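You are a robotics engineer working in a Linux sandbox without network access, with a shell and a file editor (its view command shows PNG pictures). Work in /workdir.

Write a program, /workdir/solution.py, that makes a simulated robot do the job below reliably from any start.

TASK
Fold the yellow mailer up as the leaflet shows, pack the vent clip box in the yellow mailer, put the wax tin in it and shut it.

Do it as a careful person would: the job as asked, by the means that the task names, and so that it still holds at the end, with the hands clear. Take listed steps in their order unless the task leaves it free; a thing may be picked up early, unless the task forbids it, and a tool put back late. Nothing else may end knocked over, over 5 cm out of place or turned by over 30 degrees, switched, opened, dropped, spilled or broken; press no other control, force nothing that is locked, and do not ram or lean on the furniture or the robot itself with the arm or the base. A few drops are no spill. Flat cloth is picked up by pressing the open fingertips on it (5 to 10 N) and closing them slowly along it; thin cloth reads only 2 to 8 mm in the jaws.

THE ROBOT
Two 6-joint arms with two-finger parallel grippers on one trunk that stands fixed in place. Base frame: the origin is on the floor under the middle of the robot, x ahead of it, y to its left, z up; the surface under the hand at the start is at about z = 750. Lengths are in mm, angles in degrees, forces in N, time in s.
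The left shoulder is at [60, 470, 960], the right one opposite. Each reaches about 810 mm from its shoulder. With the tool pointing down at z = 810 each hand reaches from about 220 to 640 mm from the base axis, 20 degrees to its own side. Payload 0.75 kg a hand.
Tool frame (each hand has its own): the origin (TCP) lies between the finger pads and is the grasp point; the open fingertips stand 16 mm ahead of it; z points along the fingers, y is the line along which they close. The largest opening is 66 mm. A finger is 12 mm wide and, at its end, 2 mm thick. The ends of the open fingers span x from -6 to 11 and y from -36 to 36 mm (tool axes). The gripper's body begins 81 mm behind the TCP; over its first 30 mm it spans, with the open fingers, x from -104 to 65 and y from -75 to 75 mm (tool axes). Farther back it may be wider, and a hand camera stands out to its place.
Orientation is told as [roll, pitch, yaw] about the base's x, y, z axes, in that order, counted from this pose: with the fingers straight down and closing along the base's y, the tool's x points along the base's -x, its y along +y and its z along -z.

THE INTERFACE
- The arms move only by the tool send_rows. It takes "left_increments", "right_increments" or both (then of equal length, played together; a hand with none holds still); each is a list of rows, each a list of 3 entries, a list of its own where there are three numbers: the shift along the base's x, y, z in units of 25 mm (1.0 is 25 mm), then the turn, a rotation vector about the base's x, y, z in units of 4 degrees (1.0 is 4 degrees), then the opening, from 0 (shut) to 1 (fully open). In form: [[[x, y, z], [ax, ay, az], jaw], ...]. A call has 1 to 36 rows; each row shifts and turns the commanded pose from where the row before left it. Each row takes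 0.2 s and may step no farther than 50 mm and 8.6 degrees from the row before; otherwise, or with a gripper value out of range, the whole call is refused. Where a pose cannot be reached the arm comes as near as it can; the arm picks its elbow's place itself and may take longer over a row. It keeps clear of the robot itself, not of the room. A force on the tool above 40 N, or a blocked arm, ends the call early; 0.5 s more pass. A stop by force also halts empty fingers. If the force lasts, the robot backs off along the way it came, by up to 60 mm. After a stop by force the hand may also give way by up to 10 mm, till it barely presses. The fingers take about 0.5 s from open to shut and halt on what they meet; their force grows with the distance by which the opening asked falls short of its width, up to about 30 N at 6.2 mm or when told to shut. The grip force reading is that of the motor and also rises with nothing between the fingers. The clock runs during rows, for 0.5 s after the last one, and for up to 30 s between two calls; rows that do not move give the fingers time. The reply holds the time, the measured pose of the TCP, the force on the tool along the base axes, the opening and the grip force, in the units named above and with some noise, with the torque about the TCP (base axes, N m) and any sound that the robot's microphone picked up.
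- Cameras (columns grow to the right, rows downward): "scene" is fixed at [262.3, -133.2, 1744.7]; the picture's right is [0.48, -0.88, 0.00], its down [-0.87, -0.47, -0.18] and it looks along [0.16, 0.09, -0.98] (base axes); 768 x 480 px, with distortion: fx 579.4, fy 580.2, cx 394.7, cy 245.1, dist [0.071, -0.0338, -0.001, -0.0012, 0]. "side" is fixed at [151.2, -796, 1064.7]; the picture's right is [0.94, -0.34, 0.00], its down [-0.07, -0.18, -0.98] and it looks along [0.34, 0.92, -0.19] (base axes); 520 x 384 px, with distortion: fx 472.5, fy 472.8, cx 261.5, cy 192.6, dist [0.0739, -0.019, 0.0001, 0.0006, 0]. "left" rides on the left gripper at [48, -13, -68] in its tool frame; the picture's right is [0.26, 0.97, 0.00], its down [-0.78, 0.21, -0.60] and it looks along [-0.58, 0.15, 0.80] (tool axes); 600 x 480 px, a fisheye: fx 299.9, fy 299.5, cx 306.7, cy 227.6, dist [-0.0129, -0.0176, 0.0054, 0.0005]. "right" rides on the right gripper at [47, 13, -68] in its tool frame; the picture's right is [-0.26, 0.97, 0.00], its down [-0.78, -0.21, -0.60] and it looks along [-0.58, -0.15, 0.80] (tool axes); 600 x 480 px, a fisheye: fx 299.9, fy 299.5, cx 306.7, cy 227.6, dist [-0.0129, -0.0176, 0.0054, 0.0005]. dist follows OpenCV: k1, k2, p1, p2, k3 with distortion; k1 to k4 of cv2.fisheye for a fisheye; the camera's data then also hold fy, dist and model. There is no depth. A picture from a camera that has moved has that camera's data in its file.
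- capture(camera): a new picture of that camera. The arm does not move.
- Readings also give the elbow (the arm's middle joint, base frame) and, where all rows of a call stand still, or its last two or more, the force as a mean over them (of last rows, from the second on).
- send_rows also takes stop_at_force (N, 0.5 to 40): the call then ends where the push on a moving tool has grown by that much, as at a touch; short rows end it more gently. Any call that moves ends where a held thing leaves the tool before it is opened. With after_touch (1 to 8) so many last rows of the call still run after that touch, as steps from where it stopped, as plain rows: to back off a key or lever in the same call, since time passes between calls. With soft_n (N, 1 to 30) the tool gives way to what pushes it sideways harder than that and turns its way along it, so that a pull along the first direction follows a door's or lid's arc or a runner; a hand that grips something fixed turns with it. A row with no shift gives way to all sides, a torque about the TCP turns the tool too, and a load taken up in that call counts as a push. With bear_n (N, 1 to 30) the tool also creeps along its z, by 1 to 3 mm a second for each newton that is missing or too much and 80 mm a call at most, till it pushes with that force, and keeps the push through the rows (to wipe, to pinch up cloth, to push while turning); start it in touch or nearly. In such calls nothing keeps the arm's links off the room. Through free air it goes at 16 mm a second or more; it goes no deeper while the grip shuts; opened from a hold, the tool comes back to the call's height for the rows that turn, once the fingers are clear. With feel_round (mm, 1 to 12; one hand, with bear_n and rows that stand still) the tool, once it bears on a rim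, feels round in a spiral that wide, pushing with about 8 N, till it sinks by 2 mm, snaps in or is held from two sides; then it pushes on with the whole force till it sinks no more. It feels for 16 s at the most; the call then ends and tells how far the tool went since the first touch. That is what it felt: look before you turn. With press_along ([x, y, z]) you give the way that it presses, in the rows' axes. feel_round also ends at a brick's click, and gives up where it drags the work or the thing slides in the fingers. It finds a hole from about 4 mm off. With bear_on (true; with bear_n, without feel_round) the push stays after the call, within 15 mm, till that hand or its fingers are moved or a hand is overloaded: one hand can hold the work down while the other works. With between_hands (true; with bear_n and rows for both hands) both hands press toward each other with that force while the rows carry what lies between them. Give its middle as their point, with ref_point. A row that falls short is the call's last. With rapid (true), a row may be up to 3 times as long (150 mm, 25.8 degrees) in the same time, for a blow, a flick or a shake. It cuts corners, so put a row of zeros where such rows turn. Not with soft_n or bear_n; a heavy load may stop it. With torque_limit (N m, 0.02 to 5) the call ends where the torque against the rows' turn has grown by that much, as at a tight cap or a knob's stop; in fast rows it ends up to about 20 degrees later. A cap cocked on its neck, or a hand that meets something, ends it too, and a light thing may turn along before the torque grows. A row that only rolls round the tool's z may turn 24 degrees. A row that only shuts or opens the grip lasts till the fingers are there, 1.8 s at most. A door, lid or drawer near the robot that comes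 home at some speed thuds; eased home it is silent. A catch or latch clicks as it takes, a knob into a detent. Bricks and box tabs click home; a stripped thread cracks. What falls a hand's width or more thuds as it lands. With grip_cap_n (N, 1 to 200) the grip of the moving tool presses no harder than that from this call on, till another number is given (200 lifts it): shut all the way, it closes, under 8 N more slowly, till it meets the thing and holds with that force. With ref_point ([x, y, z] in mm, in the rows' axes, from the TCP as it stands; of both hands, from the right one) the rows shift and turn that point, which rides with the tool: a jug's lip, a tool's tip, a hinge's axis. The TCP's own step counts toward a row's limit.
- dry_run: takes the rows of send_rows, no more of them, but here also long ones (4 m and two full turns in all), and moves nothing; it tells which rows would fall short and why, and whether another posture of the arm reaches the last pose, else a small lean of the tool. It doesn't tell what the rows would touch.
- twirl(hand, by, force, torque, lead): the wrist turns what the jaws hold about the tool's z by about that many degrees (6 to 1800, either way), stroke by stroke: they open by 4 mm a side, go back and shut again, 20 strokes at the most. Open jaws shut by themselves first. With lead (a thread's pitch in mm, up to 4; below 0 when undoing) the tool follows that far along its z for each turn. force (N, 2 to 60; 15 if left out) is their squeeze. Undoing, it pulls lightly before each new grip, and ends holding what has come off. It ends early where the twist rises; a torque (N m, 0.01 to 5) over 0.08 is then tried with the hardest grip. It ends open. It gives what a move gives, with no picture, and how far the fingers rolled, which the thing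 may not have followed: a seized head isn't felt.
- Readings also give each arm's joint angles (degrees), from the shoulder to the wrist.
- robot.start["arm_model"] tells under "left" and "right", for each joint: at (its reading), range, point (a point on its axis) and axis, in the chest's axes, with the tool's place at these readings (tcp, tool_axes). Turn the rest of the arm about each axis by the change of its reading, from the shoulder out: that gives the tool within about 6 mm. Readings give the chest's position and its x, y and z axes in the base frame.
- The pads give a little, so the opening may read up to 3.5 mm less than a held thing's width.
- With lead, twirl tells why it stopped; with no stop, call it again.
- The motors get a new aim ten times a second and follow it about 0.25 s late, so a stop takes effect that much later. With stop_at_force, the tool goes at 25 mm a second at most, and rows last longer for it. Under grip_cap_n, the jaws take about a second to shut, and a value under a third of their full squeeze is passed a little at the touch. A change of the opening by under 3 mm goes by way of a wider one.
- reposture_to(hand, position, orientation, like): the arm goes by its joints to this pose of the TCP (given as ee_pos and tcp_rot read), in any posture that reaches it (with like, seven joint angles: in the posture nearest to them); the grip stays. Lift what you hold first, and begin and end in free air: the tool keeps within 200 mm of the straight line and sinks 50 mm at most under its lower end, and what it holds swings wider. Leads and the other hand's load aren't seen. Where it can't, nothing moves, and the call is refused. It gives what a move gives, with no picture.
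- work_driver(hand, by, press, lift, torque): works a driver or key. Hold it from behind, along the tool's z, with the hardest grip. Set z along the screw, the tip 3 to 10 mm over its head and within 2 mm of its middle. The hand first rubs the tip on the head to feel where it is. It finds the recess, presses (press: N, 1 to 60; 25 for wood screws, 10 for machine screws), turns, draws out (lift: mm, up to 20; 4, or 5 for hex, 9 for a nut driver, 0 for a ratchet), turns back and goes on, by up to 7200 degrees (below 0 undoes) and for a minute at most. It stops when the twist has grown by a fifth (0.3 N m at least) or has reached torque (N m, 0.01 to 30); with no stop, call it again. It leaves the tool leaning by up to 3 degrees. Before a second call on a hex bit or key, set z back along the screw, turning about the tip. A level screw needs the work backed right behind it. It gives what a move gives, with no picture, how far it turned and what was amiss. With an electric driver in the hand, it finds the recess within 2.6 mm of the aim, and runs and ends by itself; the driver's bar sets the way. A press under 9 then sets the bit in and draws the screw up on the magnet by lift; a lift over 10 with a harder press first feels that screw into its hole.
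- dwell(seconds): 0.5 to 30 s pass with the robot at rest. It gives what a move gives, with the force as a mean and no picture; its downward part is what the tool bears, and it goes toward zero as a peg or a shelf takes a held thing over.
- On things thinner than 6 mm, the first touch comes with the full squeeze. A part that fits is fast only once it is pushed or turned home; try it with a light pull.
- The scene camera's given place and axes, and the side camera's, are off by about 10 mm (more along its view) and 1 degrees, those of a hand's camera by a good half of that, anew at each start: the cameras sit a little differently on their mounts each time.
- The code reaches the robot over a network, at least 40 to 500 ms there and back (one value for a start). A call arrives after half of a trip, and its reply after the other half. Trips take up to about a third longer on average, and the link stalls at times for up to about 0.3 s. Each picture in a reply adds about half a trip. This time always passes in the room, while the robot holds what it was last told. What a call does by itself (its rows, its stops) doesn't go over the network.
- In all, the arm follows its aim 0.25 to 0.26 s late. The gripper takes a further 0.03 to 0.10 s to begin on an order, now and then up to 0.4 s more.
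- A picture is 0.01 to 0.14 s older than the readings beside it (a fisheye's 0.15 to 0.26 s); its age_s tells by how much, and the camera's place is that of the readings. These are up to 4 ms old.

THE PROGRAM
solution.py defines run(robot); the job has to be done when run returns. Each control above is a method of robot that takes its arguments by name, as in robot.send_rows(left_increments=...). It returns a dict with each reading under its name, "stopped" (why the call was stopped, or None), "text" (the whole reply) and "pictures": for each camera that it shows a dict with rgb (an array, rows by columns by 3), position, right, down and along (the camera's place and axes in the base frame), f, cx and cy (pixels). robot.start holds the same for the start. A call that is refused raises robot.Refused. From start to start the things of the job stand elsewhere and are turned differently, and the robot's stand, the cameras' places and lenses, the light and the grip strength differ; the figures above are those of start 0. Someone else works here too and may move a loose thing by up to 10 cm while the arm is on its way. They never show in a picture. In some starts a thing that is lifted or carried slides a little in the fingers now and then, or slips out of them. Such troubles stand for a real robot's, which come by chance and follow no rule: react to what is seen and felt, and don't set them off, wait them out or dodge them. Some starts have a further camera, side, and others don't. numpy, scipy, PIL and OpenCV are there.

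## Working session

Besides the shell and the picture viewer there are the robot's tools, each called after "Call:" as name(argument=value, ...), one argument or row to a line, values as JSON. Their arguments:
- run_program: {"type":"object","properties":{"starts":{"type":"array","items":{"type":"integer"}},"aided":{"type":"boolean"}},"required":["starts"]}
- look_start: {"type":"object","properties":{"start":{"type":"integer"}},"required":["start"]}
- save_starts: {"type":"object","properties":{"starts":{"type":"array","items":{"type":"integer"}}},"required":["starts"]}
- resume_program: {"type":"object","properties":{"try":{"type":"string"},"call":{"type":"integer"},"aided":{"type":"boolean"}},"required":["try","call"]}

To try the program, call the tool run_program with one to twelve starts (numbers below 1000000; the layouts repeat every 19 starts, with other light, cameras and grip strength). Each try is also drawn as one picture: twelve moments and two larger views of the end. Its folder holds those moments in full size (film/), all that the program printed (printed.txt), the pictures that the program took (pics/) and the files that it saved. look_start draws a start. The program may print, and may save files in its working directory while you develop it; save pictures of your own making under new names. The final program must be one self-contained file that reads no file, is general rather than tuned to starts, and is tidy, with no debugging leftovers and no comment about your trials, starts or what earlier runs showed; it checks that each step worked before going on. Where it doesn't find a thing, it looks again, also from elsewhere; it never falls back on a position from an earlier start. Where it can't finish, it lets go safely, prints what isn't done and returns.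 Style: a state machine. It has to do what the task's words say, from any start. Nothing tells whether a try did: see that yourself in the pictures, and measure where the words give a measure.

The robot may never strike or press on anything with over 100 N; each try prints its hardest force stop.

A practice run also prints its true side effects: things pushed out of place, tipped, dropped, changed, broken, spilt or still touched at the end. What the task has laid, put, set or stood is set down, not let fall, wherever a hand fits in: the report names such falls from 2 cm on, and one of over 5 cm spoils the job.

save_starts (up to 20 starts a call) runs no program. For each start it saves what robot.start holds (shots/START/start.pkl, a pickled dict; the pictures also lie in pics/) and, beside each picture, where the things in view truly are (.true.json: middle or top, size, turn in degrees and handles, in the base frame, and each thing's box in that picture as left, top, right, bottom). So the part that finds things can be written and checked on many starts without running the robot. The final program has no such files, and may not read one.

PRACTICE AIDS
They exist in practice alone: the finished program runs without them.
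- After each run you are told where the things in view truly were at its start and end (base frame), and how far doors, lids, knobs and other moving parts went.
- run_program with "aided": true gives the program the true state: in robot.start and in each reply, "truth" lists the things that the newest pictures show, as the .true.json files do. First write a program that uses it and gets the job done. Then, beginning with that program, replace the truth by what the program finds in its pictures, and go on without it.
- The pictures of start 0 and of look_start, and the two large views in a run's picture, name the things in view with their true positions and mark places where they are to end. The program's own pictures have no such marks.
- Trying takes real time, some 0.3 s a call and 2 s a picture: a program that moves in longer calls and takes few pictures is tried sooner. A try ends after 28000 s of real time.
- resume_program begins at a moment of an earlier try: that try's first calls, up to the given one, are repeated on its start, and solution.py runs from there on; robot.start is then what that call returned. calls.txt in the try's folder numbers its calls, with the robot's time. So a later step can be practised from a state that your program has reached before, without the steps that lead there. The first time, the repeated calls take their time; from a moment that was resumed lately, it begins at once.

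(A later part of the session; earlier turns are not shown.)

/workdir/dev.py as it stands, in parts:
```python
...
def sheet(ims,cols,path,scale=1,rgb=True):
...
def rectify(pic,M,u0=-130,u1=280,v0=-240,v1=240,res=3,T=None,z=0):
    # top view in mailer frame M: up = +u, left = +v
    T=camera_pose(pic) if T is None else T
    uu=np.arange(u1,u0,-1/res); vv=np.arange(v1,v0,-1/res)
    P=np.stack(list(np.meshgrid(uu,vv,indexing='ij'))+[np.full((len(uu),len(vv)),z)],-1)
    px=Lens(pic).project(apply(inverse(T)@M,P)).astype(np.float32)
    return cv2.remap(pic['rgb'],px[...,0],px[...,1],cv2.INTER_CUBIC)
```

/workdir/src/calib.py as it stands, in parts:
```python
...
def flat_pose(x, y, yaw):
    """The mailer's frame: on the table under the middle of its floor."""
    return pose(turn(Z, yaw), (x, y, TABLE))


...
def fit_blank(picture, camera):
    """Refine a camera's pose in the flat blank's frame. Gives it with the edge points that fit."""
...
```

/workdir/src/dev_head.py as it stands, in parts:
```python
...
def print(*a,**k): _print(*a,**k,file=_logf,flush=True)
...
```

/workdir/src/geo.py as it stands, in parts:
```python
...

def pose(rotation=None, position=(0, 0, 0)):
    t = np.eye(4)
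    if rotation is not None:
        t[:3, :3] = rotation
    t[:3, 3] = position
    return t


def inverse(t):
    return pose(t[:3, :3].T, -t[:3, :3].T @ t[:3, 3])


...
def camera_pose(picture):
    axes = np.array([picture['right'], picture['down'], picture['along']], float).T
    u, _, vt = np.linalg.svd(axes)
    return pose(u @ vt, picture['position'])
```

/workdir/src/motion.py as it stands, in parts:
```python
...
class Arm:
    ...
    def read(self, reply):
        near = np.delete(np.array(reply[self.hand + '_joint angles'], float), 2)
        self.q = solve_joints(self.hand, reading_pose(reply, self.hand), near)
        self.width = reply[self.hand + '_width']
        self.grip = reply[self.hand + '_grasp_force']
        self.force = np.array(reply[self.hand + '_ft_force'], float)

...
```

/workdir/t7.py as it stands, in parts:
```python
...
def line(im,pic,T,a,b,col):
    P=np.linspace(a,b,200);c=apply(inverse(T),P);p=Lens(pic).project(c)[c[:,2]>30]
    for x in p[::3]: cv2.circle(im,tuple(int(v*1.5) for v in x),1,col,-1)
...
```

```bash
cd /workdir && cat src/calib.py src/job0.py src/dev_head.py build.py last.sh post.py dev.py
```

```text
# ---------------------------------------------------------------- the flat blank and the fingers in pictures

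TABLE = 750.0
CARD = 3.0
NOMINAL_MOUNT = {hand: pose(np.array([[0.2588 * s, -0.7765, -0.5745], [0.9659, 0.2081 * s, 0.1539 * s],
                                      [0, -0.5948, 0.8039]]), (47.3, -12.5 * s, -68.4))
                 for hand, s in SIDE.items()}
# Half of the blank's outline (u away from the robot, v to the left), from the middle of its floor.
HALF_OUTLINE = np.array([
    (-95, 0), (-96.5, 5.5), (-100, 8.8), (-105.1, 10), (-105.1, 90), (-103, 91), (-103, 107.5), (-87.7, 132),
    (-54, 132), (-50.5, 128.7), (-47.7, 132), (-47.7, 152.4), (-44, 152.4), (-41, 216.2), (41, 216.2),
    (44, 152.4), (47.7, 152.4), (47.7, 132), (50.5, 128.7), (54, 132), (87.7, 132), (103, 107.5), (104, 90),
    (109.4, 82), (112.3, 93.6), (118.9, 105.1), (134, 121.5), (146.8, 132), (171.7, 132), (188.9, 82), (195.4, 82),
    (195.4, 76.7), (234, 76.7), (242, 74.6), (247.4, 69), (249.4, 61), (249.4, 0)])


def nudge(x):
    """A small motion from a shift (mm) and a rotation vector (degrees)."""
    return pose(from_rotvec(x[3:6]), x[:3])


def flat_pose(x, y, yaw):
    """The mailer's frame: on the table under the middle of its floor."""
    return pose(turn(Z, yaw), (x, y, TABLE))


def outline_samples():
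    """Points on the blank's upper outline, with their outward directions."""
    points, normals = [], []
    for a, b in zip(HALF_OUTLINE[:-1], HALF_OUTLINE[1:]):
        length = np.linalg.norm(b - a)
        if length >= 12:
            d = (b - a) / length
            for t in np.linspace(3, length - 3, max(2, int(length / 4))):
                for s in (1, -1):
                    points.append((a[0] + d[0] * t, s * (a[1] + d[1] * t), CARD))
                    normals.append((-d[1], s * d[0], 0))
    return np.array(points), np.array(normals)


def yellow_mask(rgb):
    rgb = cv2.GaussianBlur(rgb.astype(np.float32), (0, 0), 0.8)
    r, g, b = rgb[..., 0], rgb[..., 1], rgb[..., 2]
    return ((np.minimum(r, g) - b) > 0.38 * (np.maximum(r, g) + 10)) & (r > 0.9 * g) & (g > 0.6 * r)


def top_view(picture, camera, image, box, height, cell):
    """An image laid onto a level plane; rows run along the base's x, columns along its y."""
    xs, ys = np.arange(box[0], box[1], cell), np.arange(box[2], box[3], cell)
    grid = np.stack(list(np.meshgrid(xs, ys, indexing='ij')) + [np.full((len(xs), len(ys)), height)], -1)
    pixels = Lens(picture).project(apply(inverse(camera), grid)).astype(np.float32)
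    return cv2.remap(image, pixels[..., 0], pixels[..., 1], cv2.INTER_LINEAR)


def search_blank(picture, camera):
    """The flat blank's rough place (x, y, yaw) and how well it matches (0 to 1)."""
    cell, box = 4.0, (-50, 800, -600, 600)
    seen = top_view(picture, camera, yellow_mask(picture['rgb']).astype(np.float32), box, TABLE + CARD, cell)
    outline = np.r_[HALF_OUTLINE, HALF_OUTLINE[::-1] * (1, -1)]
    best = (-1.0, None)
    for yaw in range(-60, 61, 2):
        shape = np.zeros((150, 150), np.float32)
        corners = (outline @ turn(Z, yaw)[:2, :2].T / cell + 75)[:, ::-1]
        cv2.fillPoly(shape, [np.round(corners * 8).astype(np.int32)], 1.0, shift=3)
        rim = cv2.dilate(shape, np.ones((9, 9), np.uint8)) - shape
        _, score, _, at = cv2.minMaxLoc(cv2.matchTemplate(seen, (shape - rim) / shape.sum(), cv2.TM_CCORR))
        if score > best[0]:
            best = (score, np.array([box[0] + (at[1] + 75) * cell, box[2] + (at[0] + 75) * cell, yaw]))
    return best[1], best[0]


def edge_normals(lens, to_camera, points, tangents, outwards):
    """Pixels of edge points and the edges' normals there, pointing outward."""
    p = lens.project(apply(to_camera, points))
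    t = lens.project(apply(to_camera, points + 0.5 * tangents)) - p
    o = lens.project(apply(to_camera, points + 0.5 * outwards)) - p
    n = np.stack([t[:, 1], -t[:, 0]], 1) / np.maximum(np.linalg.norm(t, axis=1, keepdims=True), 1e-9)
    return p, n * np.where((n * o).sum(1) < 0, -1.0, 1.0)[:, None]


def profiles(image, p, n, reach):
    """The image along each normal, in half pixels, from reach + 5 pixels inside to as far outside."""
    at = (p[:, None] + n[:, None] * np.arange(-reach - 5, reach + 5.01, 0.5)[None, :, None]).astype(np.float32)
    return cv2.remap(image, at[..., 0], at[..., 1], cv2.INTER_LINEAR)


def strongest_step(drop, allowed, reach, least):
    """Where along each profile the allowed drop is greatest (pixels), and whether it is a clear one."""
    rows = np.arange(len(drop))
    k = np.clip((drop * allowed).argmax(1), 1, drop.shape[1] - 2)
    a, b, c = drop[rows, k - 1], drop[rows, k], drop[rows, k + 1]
    good = (b > least) & allowed[rows, k] & (b >= a) & (b >= c)
    return k / 2 - reach + 0.25 * (a - c) / np.minimum(a - 2 * b + c, -1e-3), good


def edge_errors(lens, to_camera, points, pixels, normals):
    return ((lens.project(apply(to_camera, points)) - pixels) * normals).sum(1)


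def fit_blank(picture, camera):
    """Refine a camera's pose in the flat blank's frame. Gives it with the edge points that fit."""
    lens = Lens(picture)
    points, outwards = outline_samples()
    rgb = cv2.GaussianBlur(picture['rgb'].astype(np.float32), (0, 0), 0.7)
    chroma, value = rgb[..., 1] - rgb[..., 2], rgb.max(2)
    edges = None
    for reach in (30, 20, 12, 6, 3, 3):
        p, n = edge_normals(lens, inverse(camera), points, np.cross(outwards, Z), outwards)
        c, v = profiles(chroma, p, n, reach), profiles(value, p, n, reach)
        purity = c / (v + 10)
        allowed = (purity[:, 4:-16] > 0.4) & (purity[:, 18:-2] < 0.33) & (v[:, 20:] > 60)
        offset, good = strongest_step(c[:, 8:-12] - c[:, 12:-8], allowed, reach, 10)
        if good.sum() < 30:
            return camera, None
        edges = (points[good], (p + n * offset[:, None])[good], n[good])
        damping = 0.15 if reach > 6 else 0.02
        fit = least_squares(lambda x: np.r_[edge_errors(lens, inverse(camera @ nudge(x)), *edges), x * damping],
                            np.zeros(6), loss='soft_l1' if reach > 6 else 'cauchy', f_scale=max(0.5, reach / 8))
        camera = camera @ nudge(fit.x)
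    close = np.abs(edge_errors(lens, inverse(camera), *edges)) < 1.0
    return camera, tuple(part[close] for part in edges) if close.sum() >= 60 else None


FINGER_X = 3.5      # the middle of a fingertip along the tool's x


def finger_section(gap, side, back):
    """The four corners of a finger, so many mm back from its tip."""
    x0, x1 = FINGER_X - 4.95 - 0.344 * back, FINGER_X + 4.95 + 0.21 * back
    y0, y1 = gap / 2 - 0.13 + 0.091 * back, gap / 2 + 1.46 + 0.407 * back
    return np.array([(x, side * y, TIP - back) for x, y in ((x0, y0), (x1, y0), (x1, y1), (x0, y1))])


def finger_outline(gap, eye):
    """Points, tangents and outward directions on both fingers' outlines as seen from eye."""
    samples = []
    for side in (1, -1):
        corners = np.r_[finger_section(gap, side, 0), finger_section(gap, side, 32)]
        for i, j in [(k, (k + 1) % 4) for k in range(4)] + [(k, k + 4) for k in range(4)]:
            a, b = corners[i], corners[j]
            beside = (corners - eye) @ unit(np.cross(a - eye, b - eye))
            length = np.linalg.norm(b - a)
            if length > 5 and (beside.min() > -1e-3 or beside.max() < 1e-3):
                for t in np.linspace(1.5 / length, 1 - 1.5 / length, 8 if length < 15 else 14):
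                    point = a + (b - a) * t
                    samples.append((point, (b - a) / length, unit(point - corners.mean(0))))
    return [np.array(part) for part in zip(*samples)]


def fit_fingers(shots, mount):
    """A hand camera's pose on its hand, from the open fingers in its (picture, gap) shots."""
    lens = Lens(shots[0][0])
    values = [cv2.GaussianBlur(p['rgb'][..., :2].astype(np.float32).mean(2), (0, 0), 0.7) for p, _ in shots]
    x = np.zeros(6)
    for reach in (30, 30, 20, 12, 6, 3, 3):
        found = []
        for value, (_, gap) in zip(values, shots):
            camera = mount @ nudge(x)
            points, tangents, outwards = finger_outline(gap, camera[:3, 3])
            p, n = edge_normals(lens, inverse(camera), points, tangents, outwards)
            v = profiles(value, p, n, reach)
            allowed = (v[:, :-20] < 62) & (v[:, 2:-18] < 62)
            offset, good = strongest_step(v[:, 12:-8] - v[:, 8:-12], allowed, reach, 12)
            found.append((points[good], (p + n * offset[:, None])[good], n[good]))
        edges = [np.concatenate(part) for part in zip(*found)]
        weights = np.array([0.1, 0.1, 0.1, 3, 3, 3])
        x = least_squares(lambda x: np.r_[edge_errors(lens, inverse(mount @ nudge(x)), *edges), x * weights], x,
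                          loss='soft_l1' if reach > 6 else 'cauchy', f_scale=max(0.5, reach / 10)).x
    close = np.abs(edge_errors(lens, inverse(mount @ nudge(x)), *edges)) < 1.0
    return mount @ nudge(x), close.sum() / (len(shots) * len(points))


def solve_calibration(views, mounts, place):
    """Joint offsets, hand camera mounts and the blank's place from views of (hand, joints, camera in blank)."""
    def unpack(x):
        parts = {}
        for k, hand in enumerate(HANDS):
            own = x[3 + 12 * k:15 + 12 * k]
            parts[hand] = (own[:6], about((0, 0, TIP), unit(own[9:] + 1e-9), np.linalg.norm(own[9:]))
                           @ pose(None, own[6:9]) @ mounts[hand])
        return flat_pose(*x[:3]), parts

    def errors(x):
        frame, parts = unpack(x)
        out = []
        for hand, q, seen in views:
            bias, mount = parts[hand]
            read, true = tool_pose(hand, q + bias), frame @ seen @ inverse(mount)
            out.append(np.r_[(true[:3, 3] - read[:3, 3]) / 1.0, to_rotvec(true[:3, :3] @ read[:3, :3].T) / 0.3])
        return np.array(out)

    spread = np.r_[50, 50, 10, np.tile([0.8, 0.7, 1.0, 2, 2, 2, 0.2, 0.2, 0.2, 0.5, 0.5, 0.5], 2)]
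    first = np.r_[place, np.zeros(24)]
    x = least_squares(lambda x: np.r_[errors(x).ravel(), (x - first) / spread], first, loss='soft_l1', f_scale=2).x
    return unpack(x) + (errors(x),)


class Job:
    def __init__(self, robot):
        self.body = Body(robot)
        self.left, self.right = self.body.arms['left'], self.body.arms['right']

    def park(self, *arms):
        self.body.move(*(Path(arm).to(pose(DOWN, (290, 340 * arm.side, 1050)), gap=FULL_GAP) for arm in arms))

    def survey(self):
        body = self.body
        self.park(self.left, self.right)
        picture = body.picture('scene')
        place, score = search_blank(picture, camera_pose(picture))
        scene, edges = fit_blank(picture, inverse(flat_pose(*place)) @ camera_pose(picture))
        print('blank', place, score, len(edges[0]))
        views, mounts = [], {}
        for arm in (self.left, self.right):
            s = arm.side
            shots = []
            for (u, v, z), along, cam in (((20, 70, 150), (0, -0.2, -1), (-1, 0, 0)),
                                          ((30, 60, 90), (0.3, -0.7, -1), (-1, 0, 0)),
                                          ((-10, 40, 80), (0.1, -0.5, -1), (-0.3, 1, 0)),
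                                          ((-20, 90, 80), (0.1, 0.1, -1), (-0.5, 1, 0)),
                                          ((0, 70, 90), (0.6, -0.3, -1), (-1, 0.3, 0))):
                at = apply(flat_pose(*place), (u, s * v, z))
                body.move(Path(arm).to(pose(facing(np.multiply(along, (1, s, 1)), np.multiply(cam, (1, s, 1))), at)).wait(1))
                shots.append((body.picture(arm.hand), arm.width, arm.q))
            mounts[arm.hand], share = fit_fingers([shot[:2] for shot in shots], NOMINAL_MOUNT[arm.hand])
            print('fingers', share, mounts[arm.hand][:3, 3])
            for picture, _, q in shots:
                seen, edges = fit_blank(picture, inverse(flat_pose(*place)) @ tool_pose(arm.hand, q) @ mounts[arm.hand])
                if edges:
                    views.append((arm.hand, q, seen))
            body.move(Path(arm).to(pose(DOWN, (320, 260 * s, 950))))
        self.frame, parts, errors = solve_calibration(views, mounts, place)
        print(np.abs(errors).max(0), self.frame[:3, 3], to_rotvec(self.frame[:3, :3]))
        for hand, (bias, mount) in parts.items():
            body.arms[hand].bias, body.arms[hand].mount = bias, mount
            print(hand, bias, mount[:3, 3])
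        self.scene = self.frame @ scene


# ---------------------------------------------------------------- dev helpers
import pickle, base64, zlib, time, sys, types
_m=types.ModuleType('sol'); sys.modules['sol']=_m
def _reg():
    for n,c in list(globals().items()):
        if isinstance(c,type) and c.__module__ in('<run_path>','__main__','sol'): c.__module__='sol'; setattr(_m,n,c)
_logf=open('log.txt','w')
_print=print
def print(*a,**k): _print(*a,**k,file=_logf,flush=True)
np.set_printoptions(precision=1, suppress=True, linewidth=170)
TNAME={'front wall':'front','back wall':'back','lid':'lid','tuck flap':'tuck'}
for _h in HANDS: TNAME.update({_h+' '+a:_h+' '+b for a,b in(('front ear','front ear'),('back ear','back ear'),('outer wall','outer'),('wall top','top'),('inner wall','inner'),('lid wing','wing'))})
SHORT={n:(''.join(w[0] for w in n.split()).upper() if n not in('lid','tuck') else n.upper()) for n in CREASES}
PIVOT={'front':(-46.5,0),'back':(46.5,0),'lid':(105.7,0),'tuck':(195.4,0)}
for _h,_s in SIDE.items(): PIVOT.update({_h+' '+a:(u,_s*v) for a,u,v in(('front ear',-76.6,90),('back ear',76.7,90),('outer',0,93.2),('top',0,152.3),('inner',0,159.1),('wing',148.9,82))})
def truth_state(truth,fresh,full=False):
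    ang={TNAME[n[14:]]:t['now'] for n,t in truth.items() if n[14:] in TNAME and n.startswith('yellow')}
    m=truth['yellow mailer']; fr={TNAME[n[14:]]:t for n,t in fresh.items() if n[14:] in TNAME and n.startswith('yellow')}
    free=[k for k in CREASES if k not in fr]
    x0=np.r_[m['centre'][0],m['centre'][1],m['yaw']+90.,0,0,0,[ang.get(k,0) for k in free]]
    def un(x): return flat_pose(*x[:3])@nudge(np.r_[0,0,x[3],x[4],x[5],0]),{**ang,**dict(zip(free,x[6:]))}
    def res(x):
        F,A=un(x); P=panel_poses(A); o=[apply(F@P[PANELS[k][0]],np.r_[PIVOT[k],1.5])-t['pivot'] for k,t in fr.items()]
        if 'yellow mailer' in fresh: o+=[apply(F,(0,0,1.5))-m['centre'],[x[2]-x0[2]]]
        return np.concatenate(o+[(x-x0)*np.r_[.01,.01,.01,.1,.1,.1,np.full(len(free),.01)]])
    x=least_squares(res,x0,loss='soft_l1').x
    if np.abs(x-x0).max()>120: x0[6:]=np.where([k in('front','back') for k in free],80,x0[6:]); x=least_squares(res,x0,loss='soft_l1').x
    return (x[:6] if full else x[:3]),un(x)[1]
class Spy:
    def __init__(self, robot, calls=0, truth=None):
        self.r=robot; self.start=robot.start; self.Refused=robot.Refused; self.calls=calls; self.truth=truth or {}; self.log=[]; self.note(robot.start); self.shots=[]; self.body=None; self.t=0; self.label=''
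    def note(self,r):
        self.last=r
        if 'time' in r: self.t=r['time']; self.fresh={}
        for t in r.get('truth') or []: self.truth[t['name']]=t; self.fresh[t['name']]=t
    def send_rows(self,**k):
        r=self.r.send_rows(**k); self.calls+=1; self.note(r)
        self.log.append((self.calls,k,{a:b for a,b in r.items() if a not in('pictures','text')}))
        known=('time','left_','right_','chest','left joints','right joints','stops so far')
        for l in r['text'].split('\n'):
            if not l.startswith(known): print('   !',self.calls,l[:260])
        return r
    def capture(self,camera):
        r=self.r.capture(camera=camera); self.calls+=1; self.note(r)
        if self.body:
            p=dict(r['pictures'][camera]); p['rgb']=cv2.imencode('.png',p['rgb'])[1]
            self.shots.append(dict(call=self.calls,t=self.t,camera=camera,pic=p,label=self.label,truth=dict(self.truth),fresh=self.fresh,arms={h:(a.tool,a.width,a.mount) for h,a in self.body.arms.items()},scene=getattr(self.job,'scene',None),off=getattr(self.job,'off',None)))
        return r
    def dwell(self,**k):
        r=self.r.dwell(**k); self.calls+=1; self.note(r); return r
    def dry_run(self,**k):
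        r=self.r.dry_run(**k); self.calls+=1; return r
    def angles(self):
        if 'yellow mailer' not in self.truth: return ''
        x,ang=truth_state(self.truth,self.fresh,True); x=x if np.abs(x[3:]).max()>1.5 else x[:3]; fr={TNAME.get(n[14:]) for n in self.fresh}
        return 'M%s '%x+' '.join('%s%s %.0f'%(SHORT[n],'' if n in fr else '?',ang[n]) for n in CREASES if abs(ang.get(n,0))>=2.5)
def dump_state(spy,name,obj):
    _reg(); body=obj.body; r=body.robot; body.robot=None
    pickle.dump((spy.calls,obj,spy.truth),open('state_%s.pkl'%name,'wb')); body.robot=r
    print('== state',name,'call',spy.calls)
def load_state(robot,blob):
    _reg(); calls,obj,truth=pickle.loads(zlib.decompress(base64.b64decode(blob)))
    spy=Spy(robot,calls,truth); obj.body.robot=spy
    return spy,obj
class Lab:
    def __init__(s,robot):
        if BLOB: s.spy,s.job=load_state(robot,BLOB)
        else:
            s.spy=Spy(robot); s.job=Job(s.spy); s.job.survey(); s.job.body.picture('scene')
            x,_=truth_state(s.spy.truth,s.spy.fresh); s.job.off=s.job.frame@inverse(flat_pose(*x)); print('off',s.job.frame[:3,3]-flat_pose(*x)[:3,3],to_rotvec(s.job.off[:3,:3])); s.save('cal')
        s.body=s.job.body; s.L,s.R=s.job.left,s.job.right; s.pics=[]; s.spy.body=s.body; s.spy.job=s.job; s.paths=[]
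        s.job.__class__=Folding; Folding.see=staticmethod(s.see); Folding.save=staticmethod(s.save); Folding.sync=staticmethod(s.sync)
        send=Body.send
        def logged(self,*paths,free=False):
            n=max(len(p.steps) for p in paths)
            rec=dict(call=s.spy.calls+1,label=s.spy.label,free=free,frame=s.job.frame,angles=dict(getattr(s.job,'angles',{})),q={h:a.q for h,a in self.arms.items()},steps={h:[(a.aim,a.gap)]*n for h,a in self.arms.items()},moving=[p.arm.hand for p in paths])
            for p in paths: p.wait(n-len(p.steps)); rec['steps'][p.arm.hand]=[x[:2] for x in p.steps]
            s.paths.append(rec); send(self,*paths,free=free)
        Body.send=logged
    def save(s,name): dump_state(s.spy,name,s.job)
    def tip(s,p,along,cam,y=0):
        return s.job.frame@pose(facing(along,cam),p)@pose(None,(-FINGER_X,-y,-TIP))
    def where(s,a,y=0): return apply(inverse(s.job.frame)@a.tool,(FINGER_X,y,TIP))
    def see(s,label,*cams,a=None,y=0):
        s.spy.label=label
        for c in cams:
            p=s.body.picture(c.rstrip('.'))
            if not c.endswith('.'):
                im=p['rgb'].copy(); im=im[:,84:684].copy() if c=='scene' else im; cv2.putText(im,label,(8,22),0,.8,(255,0,0),2); s.pics.append(im)
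        print('%-10s t%.0f'%(label,s.spy.t),'%s F%s w%.1f g%.0f'%(s.where(a,y),a.force.round().astype(int),a.width,getattr(a,'grip',0)) if a else '',s.spy.angles())
    def sync(s,label,*cams,**k):
        s.see(label,*(cams or('scene.',)),**k)
        x,s.job.angles=truth_state(s.spy.truth,s.spy.fresh); s.job.frame=s.job.off@flat_pose(*x); return x
    def done(s,cols=4,h=320):
        ims=[cv2.resize(i,(int(h*1.25),h),interpolation=cv2.INTER_AREA) for i in s.pics]
        if ims:
            while len(ims)%cols and len(ims)>cols: ims.append(ims[0]*0)
            cv2.imwrite('sheet.png',np.vstack([np.hstack(ims[i:i+cols]) for i in range(0,len(ims),cols)])[...,::-1])
        pickle.dump(s.spy.log,open('moves.pkl','wb')); pickle.dump(s.paths,open('paths.pkl','wb')); pickle.dump(s.spy.shots,open('shots.pkl','wb'))
def run(robot):
    lab=Lab(robot)
    try: main(lab,lab.body,lab.L,lab.R)
    except Trouble as e: print('TROUBLE',e); lab.see('trouble',*[c for c in('side','scene','left','right') if c in lab.body.cameras])
    finally: lab.done()
import sys,base64,zlib,pickle,glob
# build.py main.py [run state]
parts=['geo','kin','calib','model','moves','motion']+[p for p in('job0','fold') if glob.glob(f'src/{p}.py')]+['dev_head']
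src=''.join(open(f'src/{p}.py').read() for p in parts)
blob=None
if len(sys.argv)>2:
    run=sorted(glob.glob(f'runs/{sys.argv[2]}*'))[0]
    raw=open(f'{run}/state_{sys.argv[3]}.pkl','rb').read()
    blob=base64.b64encode(zlib.compress(raw)).decode()
    import pickletools
    print(run,'call',next(a for o,a,_ in pickletools.genops(raw) if o.name.startswith('BININT')))
open('solution.py','w').write(src+f'\nBLOB={blob!r}\n'+open(sys.argv[1]).read())
#!/bin/bash
# last.sh [n]: logs of the newest n run folders
for r in $(ls -d /workdir/runs/* | tail -${1:-1}); do echo "## $r"; cat $r/log.txt | sed -E 's/ (LFE|LBE|RFE|RBE|LO|RO)\?? (88|89|90|91)//g; s/ (LT|RT|LI|RI)\?? (8[3-9]|9[0-6])//g' | cut -c1-260; done
cp $r/sheet.png /workdir/pics/a.png 2>/dev/null
[ -z "$1" ] && cd /workdir && python3 post.py $(basename $r)
true
# post.py [run]: clearances along the recorded paths
import sys,os
exec(open('/workdir/geom.py').read())
run=sorted(glob.glob(f'/workdir/runs/{sys.argv[1]}*'))[0] if len(sys.argv)>1 else max(glob.glob('/workdir/runs/*'),key=os.path.getmtime)
for rec in pickle.load(open(run+'/paths.pkl','rb')):
    for h in rec['moving']:
        st=rec['steps'][h]; oh=[x for x in HANDS if x!=h][0]; worst={}; q=rec['q'][h]; q5=999; bad=''
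        for k,(T,g) in enumerate(st):
            q,txt=joints(h,T,q); q5=min(q5,abs(q[4]))
            if '!!' in txt: bad=txt
            if k%2 and k<len(st)-1 or k and np.allclose(T,st[k-1][0]): continue
            oT,og=rec['steps'][oh][k]
            for d,p,t in clear(h,T,g,rec['frame'],rec['angles'],(oh,oT,og) if np.linalg.norm(oT[:3,3]-T[:3,3])<300 else None,5):
                card=not t.startswith(('table','stand','other'))
                if not rec['free'] and (card or p in('f+','f-') and t=='table'): continue
                if card and p in('f+','f-') and k<2: continue
                key=(p,t.split('[')[0])
                if d<worst.get(key,(99,))[0]: worst[key]=(d,k)
        o=['%s-%s %.0f@%d/%d'%(*a,d,k,len(st)) for a,(d,k) in sorted(worst.items(),key=lambda x:x[1])[:3]]
        if o or bad or q5<12: print('  ~%d %s %s:'%(rec['call'],rec['label'],h[0]),'; '.join(o),bad,'q5=%.0f'%q5 if q5<12 else '')
exec(open('/workdir/src/geo.py').read());exec(open('/workdir/src/kin.py').read())
import pickle,glob,json,sys,os
np.set_printoptions(precision=2,suppress=True,linewidth=170)
def sheet(ims,cols,path,scale=1,rgb=True):
    ims=[cv2.resize(i,None,fx=scale,fy=scale,interpolation=cv2.INTER_AREA if scale<1 else cv2.INTER_CUBIC) for i in ims]
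    H=max(i.shape[0] for i in ims);W=max(i.shape[1] for i in ims)
    rows=(len(ims)+cols-1)//cols
    o=np.zeros((H*rows,W*cols,3),np.uint8)
    for k,i in enumerate(ims):
        if i.ndim==2: i=np.dstack([i]*3)
        o[k//cols*H:k//cols*H+i.shape[0],k%cols*W:k%cols*W+i.shape[1]]=i
    cv2.imwrite(path,o[...,::-1] if rgb else o)
def loadpic(base):
    p=json.load(open(base+'.json')); p['rgb']=cv2.imread(base+'.png')[...,::-1].copy(); return p
def rectify(pic,M,u0=-130,u1=280,v0=-240,v1=240,res=3,T=None,z=0):
    # top view in mailer frame M: up = +u, left = +v
    T=camera_pose(pic) if T is None else T
    uu=np.arange(u1,u0,-1/res); vv=np.arange(v1,v0,-1/res)
    P=np.stack(list(np.meshgrid(uu,vv,indexing='ij'))+[np.full((len(uu),len(vv)),z)],-1)
    px=Lens(pic).project(apply(inverse(T)@M,P)).astype(np.float32)
    return cv2.remap(pic['rgb'],px[...,0],px[...,1],cv2.INTER_CUBIC)
```

```bash
cd /workdir && cat geom.py && for n in 11 12 16 21 22 23 24 25 26 27 28; do echo "--- exp$n"; cat exp$n.py; done
```

```text
# offline clearance checker
exec(open('/workdir/dev.py').read())
for _p in ('calib','model','moves'): exec(open(f'/workdir/src/{_p}.py').read())
from scipy.spatial import ConvexHull
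def boxpts(x,y,z): return np.array([(a,b,c) for a in x for b in y for c in z],float)
def gripper_parts(hand,gap):
    s=SIDE[hand]; P={}
    for sd,n in((1,'f+'),(-1,'f-')):
        P[n]=np.r_[finger_section(gap,sd,0),finger_section(gap,sd,70)]
        b=finger_section(gap,sd,70); c=b.copy(); c[:,2]=-81; P[n+'b']=np.r_[b,c]
    P['rail']=np.r_[boxpts((-22,22),(-75,75),(-81,-102)),boxpts((-38,38),(-25,25),(-81,-102))]; P['motor']=boxpts((-26,26),(-28,28),(-100,-150))
    P['cube']=boxpts((42,65),(-13*s-11,-13*s+11),(-65,-92))
    P['d405']=boxpts((-104,-58),(-22,22),(-85,-128))
    P['mount']=boxpts((-70,0),(-14,14),(-105,-140))
    P['wrist']=boxpts((-25,25),(-25,25),(-150,-225))
    return P
_H={}
def hulls(hand,gap):
    k=(hand,round(gap))
    if k not in _H: _H[k]={n:(p,np.unique(ConvexHull(p).equations.round(5),axis=0),surf(p)) for n,p in gripper_parts(hand,gap).items()}
    return _H[k]
def surf(p):
    h=ConvexHull(p); o=[p]
    for a,b,c in h.simplices:
        for i,j in((a,b),(b,c),(a,c)):
            n=int(np.linalg.norm(p[i]-p[j])/6)+2; o.append(np.linspace(p[i],p[j],n))
    return np.unique(np.concatenate(o).round(2),axis=0)
def _samples(poly):
    lo,hi=poly.min(0),poly.max(0)
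    g=np.array([(a,b) for a in np.arange(lo[0],hi[0],2.0) for b in np.arange(lo[1],hi[1],2.0) if cv2.pointPolygonTest(poly.astype(np.float32),(float(a),float(b)),False)>=0])
    e=np.concatenate([np.linspace(a,b,int(np.linalg.norm(b-a))+2) for a,b in zip(poly,np.roll(poly,-1,0))])
    g=np.r_[g,e]; return np.c_[g,np.full(len(g),1.5)]
SAMP={n:_samples(v[3]) for n,v in PANELS.items()}
def sdist(eq,pts): return (pts@eq[:,:3].T+eq[:,3]).max(1)
def clear(hand,T,gap,frame,angles,other=None,near=12):
    """list of (distance, part, thing)"""
    out=[]; H=hulls(hand,gap); PP=panel_poses(angles); Ti=inverse(T)
    for n,S in SAMP.items():
        q=apply(Ti@frame@PP[n],S)
        for k,(p,eq,_) in H.items():
            m=((q>p.min(0)-near-2)&(q<p.max(0)+near+2)).all(1)
            if m.any():
                d=sdist(eq,q[m]); i=d.argmin(); out.append((d[i]-1.5,k,n+str(S[m][i,:2].round().astype(int))))
    for k,(p,eq,sf) in H.items():
        w=apply(T,sf)
        out.append((np.maximum(w[:,2]-750,250-w[:,0]).min(),k,'table'))
        out.append((np.maximum(np.maximum(w[:,2]-838,w[:,0]-174),772-w[:,2]).min(),k,'stand'))
        if other:
            oh,oT,og=other; q=apply(inverse(oT),w)
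            for k2,(p2,eq2,_) in hulls(oh,og).items(): out.append((sdist(eq2,q).min(),k,'other '+k2))
    return sorted(o for o in out if o[0]<near)
def fmt(o,n=4): return '; '.join('%s-%s %.0f'%(k,t,d) for d,k,t in o[:n])
HOME={'left':np.array([60.5,16,66,0,98,60.]),'right':np.array([60.5,16,66,0,98,60.])}
LIM=np.array([(-175,175),(-104,70),(2,178),(-175,175),(-105,126),(-175,175)])
def joints(hand,T,near=None):
    q=solve_joints(hand,T,HOME[hand] if near is None else near)
    err=np.linalg.norm(tool_pose(hand,q)[:3,3]-T[:3,3])
    bad=' !!' if err>1 or (q<LIM[:,0]+2).any() or (q>LIM[:,1]-2).any() else ''
    return q,'q'+str(q.round().astype(int))+bad
def tipT(frame,p,along,cam,y=0): return frame@pose(facing(along,cam),p)@pose(None,(-FINGER_X,-y,-TIP))
def draw(frame,angles,grips,S=1.5,label=''):
    ims=[]
    for ax,(o1,o2),(w,h) in ((((0,-1,0),(-1,0,0)),(260,220),(520,400)),(((0,-1,0),(0,0,-1)),(260,290),(520,320)),(((1,0,0),(0,0,-1)),(220,290),(440,320))):
        im=np.full((int(400*S*.75),int(w*S*.75),3),255,np.uint8); A=np.array(ax,float).T
        f=lambda p:(((p-frame[:3,3])@A+(o1,o2))*S*.75).astype(np.int32)
        for b in (boxpts((250,640),(-300,300),(720,750)),boxpts((0,174),(-300,300),(772,838))):
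            cv2.polylines(im,[cv2.convexHull(f(b))],True,(150,150,150),1)
        PP=panel_poses(angles)
        for n,v in PANELS.items(): cv2.polylines(im,[f(apply(frame@PP[n],np.c_[v[3],np.full(len(v[3]),1.5)]))],True,(200,150,0),2,cv2.LINE_AA)
        for hand,T,gap in grips:
            for k,p in gripper_parts(hand,gap).items(): cv2.polylines(im,[cv2.convexHull(f(apply(T,p)))],True,(255,0,0) if hand=='right' else (0,0,255),1,cv2.LINE_AA)
        cv2.putText(im,label,(5,15),0,.5,(0,0,0),1); ims.append(im)
    return np.hstack(ims)
def load_shots(run):
    S=pickle.load(open(sorted(glob.glob(f'/workdir/runs/{run}*'))[0]+'/shots.pkl','rb'))
    for s in S: s['pic']['rgb']=cv2.imdecode(s['pic']['rgb'],1)
    return S
def shot_camera(s):
    c=s['camera']
    return s['scene'] if c=='scene' else camera_pose(s['pic']) if c=='side' else s['arms'][c][0]@s['arms'][c][2]

def check(label,frame,angles,grips,near=None,n=4,lim=12):
    """grips: {hand:(local pose, gap)}"""
    near=near if near is not None else {}
    W={h:(frame@T,g) for h,(T,g) in grips.items()}
    for k,(h,(T,g)) in enumerate(W.items()):
        o=[(oh,)+W[oh] for oh in W if oh!=h]
        near[h],txt=joints(h,T,near.get(h))
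        print('%-9s %s %s | %s'%(label,h[0],txt,fmt(clear(h,T,g,frame,angles,o[0] if o and k==0 else None,lim),n)))
    return draw(frame,angles,[(h,T,g) for h,(T,g) in W.items()],label=label)
--- exp11
def sinus(t): return math.sin(math.radians(t))
def cosin(t): return math.cos(math.radians(t))
def main(lab,body,L,R):
    tip=lab.tip
    def hold(arm,u,v,z): return tip((u,arm.side*v,z),(0,-arm.side*.6,-1),(0,arm.side,0))
    for k in range(2):
        x=lab.sync('look')
        body.move(*(Path(a).to(hold(a,30,110,80)).to(hold(a,30,110,15)) for a in(L,R)),within=1.5)
        body.send(*(Path(a).to(hold(a,30,110,2),push=(0,0,-4),speed=4).wait(1) for a in(L,R)))
        lab.see('press','left','right','side',a=L); lab.see('press',a=R)
        f0=lab.job.frame; f1=lab.job.off@flat_pose(345,0,0)
        body.send(*(Path(a).through([between(f0,f1,t)@inverse(f0)@a.aim for t in np.linspace(0,1,12)[1:]],speed=8).wait(1) for a in(L,R)))
        lab.see('dragged','scene',a=L)
        body.move(*(Path(a).by((0,0,20),push=(0,0,0),speed=5) for a in(L,R)))
    lab.sync('placed','scene'); lab.save('placed')
--- exp12
def lifter(p,back,out): return tip_at(p,slanted(back,out),-Y,33)
def main(lab,body,L,R):
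    job=lab.job; lab.sync('start'); F=job.frame; V=-35
    H=for_side(1,pressing(8,-25,2,36,10))
    body.move(*(Path(a).by((0,0,60)) for a in(L,R)))
    body.move(Path(L).to(F@lifted(H,60),gap=50).to(F@lifted(H,12)),Path(R).to(F@lifter((-109,V,70),12,8)).to(F@lifter((-109,V,20),12,8)),within=1.5)
    body.send(Path(L).to(F@H,push=(0,0,-14),speed=5).wait(1))
    body.move(Path(R).to(F@lifter((-109,V,3),12,8),speed=6).to(F@lifter((-107,V,-8),13,8),speed=4))
    lab.see('down','right.',a=R,y=33)
    body.send(Path(R).to(F@lifter((-100,V,-7),15,8),speed=2).wait(1))
    body.send(Path(R).to(F@lifter((-97,V,2),17,8),speed=3).to(F@lifter((-93,V,12),20,10),speed=3).wait(1))
    lab.see('20','right','side',a=R,y=33)
    body.send(Path(R).through([F@lifter(on_front(t,47,V),b,o) for t,b,o in((30,25,12),(45,30,14))],speed=5).wait(1))
    lab.see('45','right','side',a=R,y=33)
    body.send(Path(R).through([F@lifter(on_front(t,47,V),b,o) for t,b,o in((60,28,15),(75,24,15))],speed=5).wait(1))
    lab.see('75','right','side',a=R,y=33)
    body.move(Path(R).to(F@lifter((-100,V,40),25,15),speed=8))
    lab.sync('free','right','side',a=R,y=33); lab.save('b1')
--- exp16
def main(lab,body,L,R):
    job=lab.job; lab.sync('start','right')
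    body.move(job.path(R).by((-30,-60,0)).to(poking((-60,-180,50),55,0)))
    job.fold_ear(R,'front'); lab.sync('rfe','right','side')
    job.fold_ear(R,'back'); lab.sync('rbe','right','side')
    job.hold_flap(R)
    body.move(job.path(L).by((0,-20,50),push=NO_PUSH,speed=10))
    job.fold_ear(L,'front'); lab.sync('lfe','left')
    job.fold_ear(L,'back'); lab.sync('lbe','left','scene'); lab.save('ears')
--- exp21
def main(lab,body,L,R):
    job=lab.job; path=job.path; lab.sync('start','left.')
    body.move(path(L).by((0,-40,20)), path(R).by((0,0,30),push=NO_PUSH,speed=8).by((-40,20,90)))
    job.pinch_front(R); job.get_under_flap(L,R)
    body.move(path(R).to(gap=30,rows=2).to(backed(path(R).here,70),speed=15).by((0,-70,20)))
    lab.sync('free','right.','left.'); lab.save('under')
    job.clamp_ears(R)
    job.roll_side(L)
    lab.sync('rolled','left','side')
    lab.save('roll1')
--- exp22
def main(lab,body,L,R):
    job=lab.job; path=job.path; lab.sync('start','left.','right.')
    job.clamp_ears(R); lab.save('clamped')
    job.roll_side(L)
    lab.sync('rolled','left','right')
    lab.save('roll1')
--- exp23
def main(lab,body,L,R):
    job=lab.job; path=job.path; lab.sync('start','left.','right.')
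    job.get_under_second(R,L)
    job.roll_side(R); lab.save('down2')
    job.leave_side(R); job.leave_side(L)
    lab.sync('rolled','left','right','side')
    lab.save('roll2')
--- exp24
def main(lab,body,L,R):
    job=lab.job; path=job.path; lab.sync('start','left.','right.')
    T=lab.spy.truth; b,t=T['vent clip box'],T['wax tin']
    body.move(path(R).by((-20,-100,40)),path(L).by((-20,-100,40)))
    a=turn(Z,b['yaw'])@X
    job.pack(L,apply(job.off,b['centre'])[:2],[a,-a],46,-30); lab.sync('packed','left.')
    job.pack(R,apply(job.off,t['centre'])[:2],[turn(Z,k)@X for k in range(0,360,20)],54,-26); lab.sync('packed','right','scene')
    print(T['vent clip box']['centre'],T['vent clip box']['yaw'],T['wax tin']['centre']); lab.save('packed')
    job.hold_strip(L); job.fold_wing(R); lab.sync('wing','right','side'); lab.save('wing1')
--- exp25
def main(lab,body,L,R):
    job=lab.job; path=job.path; lab.sync('start','left.','right.')
    job.hold_lid(L); lab.sync('lid','side',a=L); job.fold_wing(R); lab.sync('wing','right','side'); lab.save('wing1')
--- exp26
def main(lab,body,L,R):
    job=lab.job; path=job.path; lab.sync('start','left.','right.')
    body.move(path(R).by((-40,-60,40))); job.leave_lid(L); lab.sync('left','left.','right.')
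    job.hold_lid(R); lab.sync('lid','side.',a=R); job.fold_wing(L); lab.sync('wing','left'); lab.save('wing2')
    body.move(path(L).by((-40,-40,40))); job.leave_lid(R); lab.sync('left','left.','right.'); job.hold_strip(L,-92); lab.sync('strip','left',a=L); lab.save('strip')
    job.close_lid(R); lab.save('tucked')
--- exp27
def main(lab,body,L,R):
    job=lab.job; path=job.path; lab.sync('start','left.','right.')
    job.close_lid(R)
    body.robot.dwell(seconds=8)
    body.move(path(R).by((0,0,40),push=NO_PUSH,speed=5)); lab.see('off','side',a=R)
    body.robot.dwell(seconds=20); lab.see('later','side',a=R)
--- exp28
def main(lab,body,L,R):
    job=lab.job; path=job.path; lab.sync('start','left.','right.')
    job.close_lid(R)
    body.robot.dwell(seconds=8)
    body.move(path(R).by((0,0,40),push=NO_PUSH,speed=5)); lab.see('off','side','left.',a=R)
    body.robot.dwell(seconds=20); lab.see('later','side',a=R)
```

```bash
cd /workdir && cat > l1.py <<'E'
exec(open('dev.py').read())
ims=[]
for k in range(19):
    T={t['name']:t for t in (lambda j: j if isinstance(j,list) else j.get('things',j))(json.load(open(glob.glob(f'shots/{k}/pics/*scene.true.json')[0])))}
    m,b,t=T['yellow mailer'],T['vent clip box'],T['wax tin']
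    st=pickle.load(open(f'shots/{k}/start.pkl','rb'))
    print(k,'M',np.round(m['centre'][:2]),round(m['yaw']+90),'B',np.round(b['centre'][:2]),round(b['yaw']),'T',np.round(t['centre'][:2]),'side' in st['pictures'],[ (n[:8],np.round(v['centre'][:2]).astype(int).tolist()) for n,v in T.items() if not n.startswith(('yellow','vent','wax'))])
    ims.append(st['pictures']['scene']['rgb'])
sheet(ims[:12],4,'pics/a.png',0.55)
E
python3 l1.py
```

```text
0 M [361.   2.] 11 B [459. 228.] -75 T [ 540. -219.] True []
1 M [353.   0.] 21 B [478. 285.] -34 T [ 531. -134.] True [('green cl', [308, -466]), ('pink clo', [461, -488])]
2 M [349.  65.] -16 B [538. 235.] 8 T [ 555. -213.] True [('pivot ca', [315, 465]), ('orange c', [497, 490])]
3 M [349.   2.] 20 B [565. 209.] 127 T [ 460. -253.] True [('blue hel', [446, 690]), ('pivot ca', [380, 465]), ('spoiler', [315, 450])]
4 M [378. 115.] 15 B [420. 338.] 91 T [ 339. -185.] True []
5 M [381.  16.] -25 B [557. 190.] -39 T [ 381. -228.] True [('pivot ca', [315, 365])]
6 M [349. -67.] -5 B [488. 117.] 87 T [ 562. -269.] True []
7 M [380.  99.] 1 B [533. 333.] 135 T [ 551. -179.] True [('pink clo', [461, -438]), ('green cl', [308, -416]), ('pivot ca', [315, 465])]
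8 M [ 357. -109.] -6 B [462. 168.] -141 T [ 591. -323.] True []
9 M [367. -27.] -19 B [343. 211.] 36 T [ 520. -273.] True []
10 M [380.  55.] -20 B [549. 220.] 121 T [ 579. -158.] True [('green cl', [308, -466]), ('pink clo', [461, -488])]
11 M [351. -79.] 3 B [490. 161.] -86 T [ 498. -309.] True []
12 M [370.  75.] 6 B [506. 272.] -175 T [ 426. -203.] True [('pivot ca', [315, 415])]
13 M [400.  25.] -1 B [561. 213.] -38 T [ 479. -226.] True [('pivot ca', [315, 415])]
14 M [370.  50.] 0 B [470. 282.] 16 T [ 354. -222.] True [('pivot ca', [315, 415])]
15 M [367. 131.] 9 B [499. 334.] -18 T [495. -61.] True [('pivot ca', [315, 465])]
16 M [350. -22.] 14 B [556. 219.] 84 T [ 466. -286.] True [('blue hel', [446, 690])]
17 M [368. -58.] -9 B [560. 216.] 115 T [ 577. -282.] True []
18 M [348. -52.] -10 B [485. 141.] -14 T [ 407. -275.] True [('mailer l', [715, -171])]
```

View /workdir/pics/a.png

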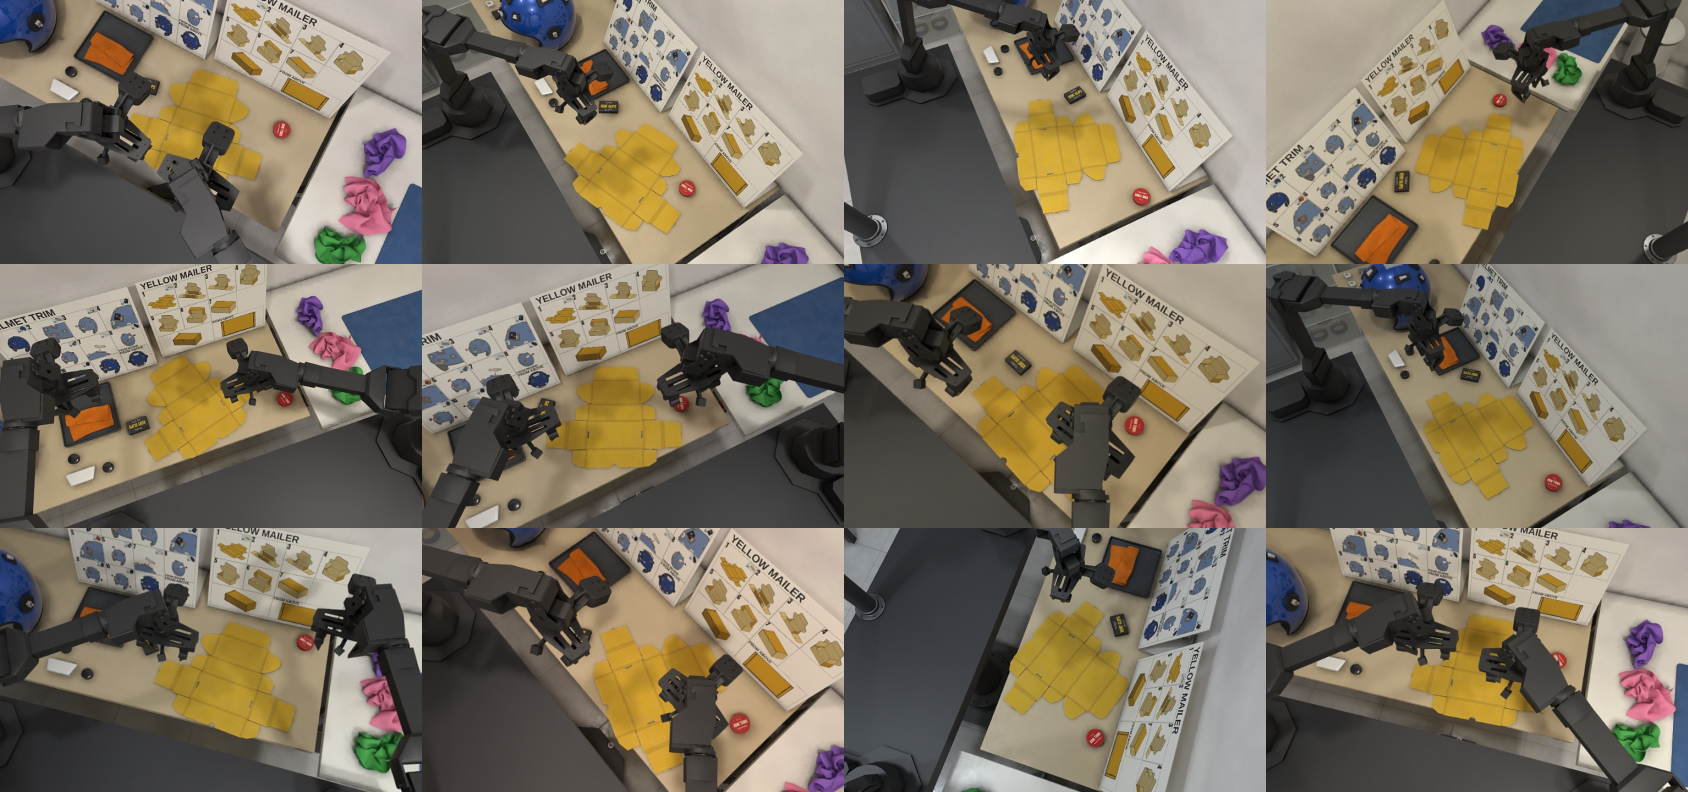

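```bash
cd /workdir && cat > l2.py <<'E'
exec(open('geom.py').read())
ims=[]
for k in range(19):
    T={t['name']:t for t in (lambda j: j if isinstance(j,list) else j.get('things',j))(json.load(open(glob.glob(f'shots/{k}/pics/*scene.true.json')[0])))}
    st=pickle.load(open(f'shots/{k}/start.pkl','rb')); p=st['pictures']['scene']
    m=T['yellow mailer']; F=flat_pose(m['centre'][0],m['centre'][1],m['yaw']+90)
    cam,e=fit_blank(p,inverse(F)@camera_pose(p)); cam=F@cam if e else camera_pose(p)
    im=rectify(p,flat_pose(0,0,0),200,720,-480,540,0.42,cam)
    for y in range(-400,501,100): cv2.line(im,(int((540-y)*.42),0),(int((540-y)*.42),300),(0,255,0) if y else (255,0,0),1)
    for x in (250,350,450,550,650): cv2.line(im,(0,int((720-x)*.42)),(500,int((720-x)*.42)),(0,255,0),1)
    cv2.putText(im,str(k),(3,20),0,.7,(255,0,0),2)
    ims.append(im)
    print(k,st['left_ee_pos'],st['right_ee_pos'],st['left_tcp_rot'],st['right_tcp_rot'],np.round(p['position']))
sheet(ims,4,'pics/a.png',1)
E
python3 l2.py
```

```text
0 [273.8, 91.6, 1072.0] [268.7, -104.1, 1073.3] [0.9, 0.5, -0.1] [-0.7, 0.5, 0.3] [ 262. -133. 1745.]
1 [322.8, 144.0, 1044.1] [342.4, -697.1, 1028.1] [0.6, 0.5, -0.1] [1.0, 1.3, -0.1] [ 174. -386. 1859.]
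2 [415.7, 224.1, 977.8] [348.4, -689.8, 1033.7] [0.6, 0.8, -0.2] [0.9, 1.3, -0.2] [ 173. -460. 1825.]
3 [329.2, 712.1, 1014.2] [318.1, -152.4, 1028.3] [-1.0, 1.2, 0.1] [-0.7, 0.5, 0.2] [ 102.  463. 1872.]
4 [414.9, 387.4, 1074.0] [351.0, -24.0, 953.6] [0.1, 0.8, 0.0] [-0.8, 0.6, 0.3] [ 119.  153. 1721.]
5 [366.4, 200.2, 1037.0] [318.1, -153.1, 1067.7] [0.5, 0.6, -0.2] [-0.7, 0.5, 0.2] [ 144.   72. 1703.]
6 [279.5, 71.4, 1045.5] [341.4, -241.1, 1083.5] [0.9, 0.5, -0.2] [-0.5, 0.6, 0.2] [ 220. -300. 1708.]
7 [350.4, 228.5, 1068.0] [369.3, -660.1, 1044.6] [0.6, 0.5, -0.1] [0.7, 1.4, -0.1] [ 150. -417. 1845.]
8 [349.5, 35.7, 992.9] [433.0, -344.2, 1043.3] [0.8, 0.7, -0.3] [-0.4, 0.8, 0.0] [  49. -160. 1702.]
9 [271.5, 97.1, 1061.8] [382.5, -164.7, 978.3] [0.7, 0.5, -0.2] [-0.7, 0.7, 0.3] [ 216. -193. 1721.]
10 [375.5, 181.6, 994.5] [347.8, -689.2, 988.7] [0.6, 0.7, -0.2] [0.9, 1.3, -0.2] [ 499. -246. 1866.]
11 [349.9, 40.7, 1019.1] [311.1, -167.0, 1064.2] [0.9, 0.6, -0.3] [-0.7, 0.5, 0.2] [ 131. -136. 1713.]
12 [391.9, 289.4, 1035.6] [333.3, -115.9, 1042.0] [0.4, 0.6, -0.1] [-0.8, 0.5, 0.3] [ 185.   -8. 1707.]
13 [363.4, 204.8, 1016.9] [319.7, -149.6, 1050.0] [0.7, 0.7, -0.2] [-0.6, 0.5, 0.2] [ 253.   89. 1694.]
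14 [347.8, 231.1, 1033.9] [276.5, -81.3, 1069.9] [0.6, 0.6, -0.1] [-0.8, 0.5, 0.4] [  90.   99. 1704.]
15 [376.7, 350.1, 1051.6] [348.7, -51.6, 997.9] [0.2, 0.6, -0.1] [-0.6, 0.6, 0.3] [ 257.   91. 1751.]
16 [340.9, 700.4, 1068.2] [329.0, -127.2, 1028.8] [-1.0, 1.3, 0.2] [-0.7, 0.6, 0.3] [ 192.  130. 1894.]
17 [342.7, 83.7, 1028.3] [365.6, -201.2, 1035.4] [0.9, 0.5, -0.3] [-0.6, 0.7, 0.2] [ 153. -220. 1711.]
18 [274.6, 91.2, 1059.3] [431.0, -300.5, 1002.6] [0.8, 0.4, -0.1] [-0.3, 0.8, 0.1] [ 173. -132. 1717.]
```

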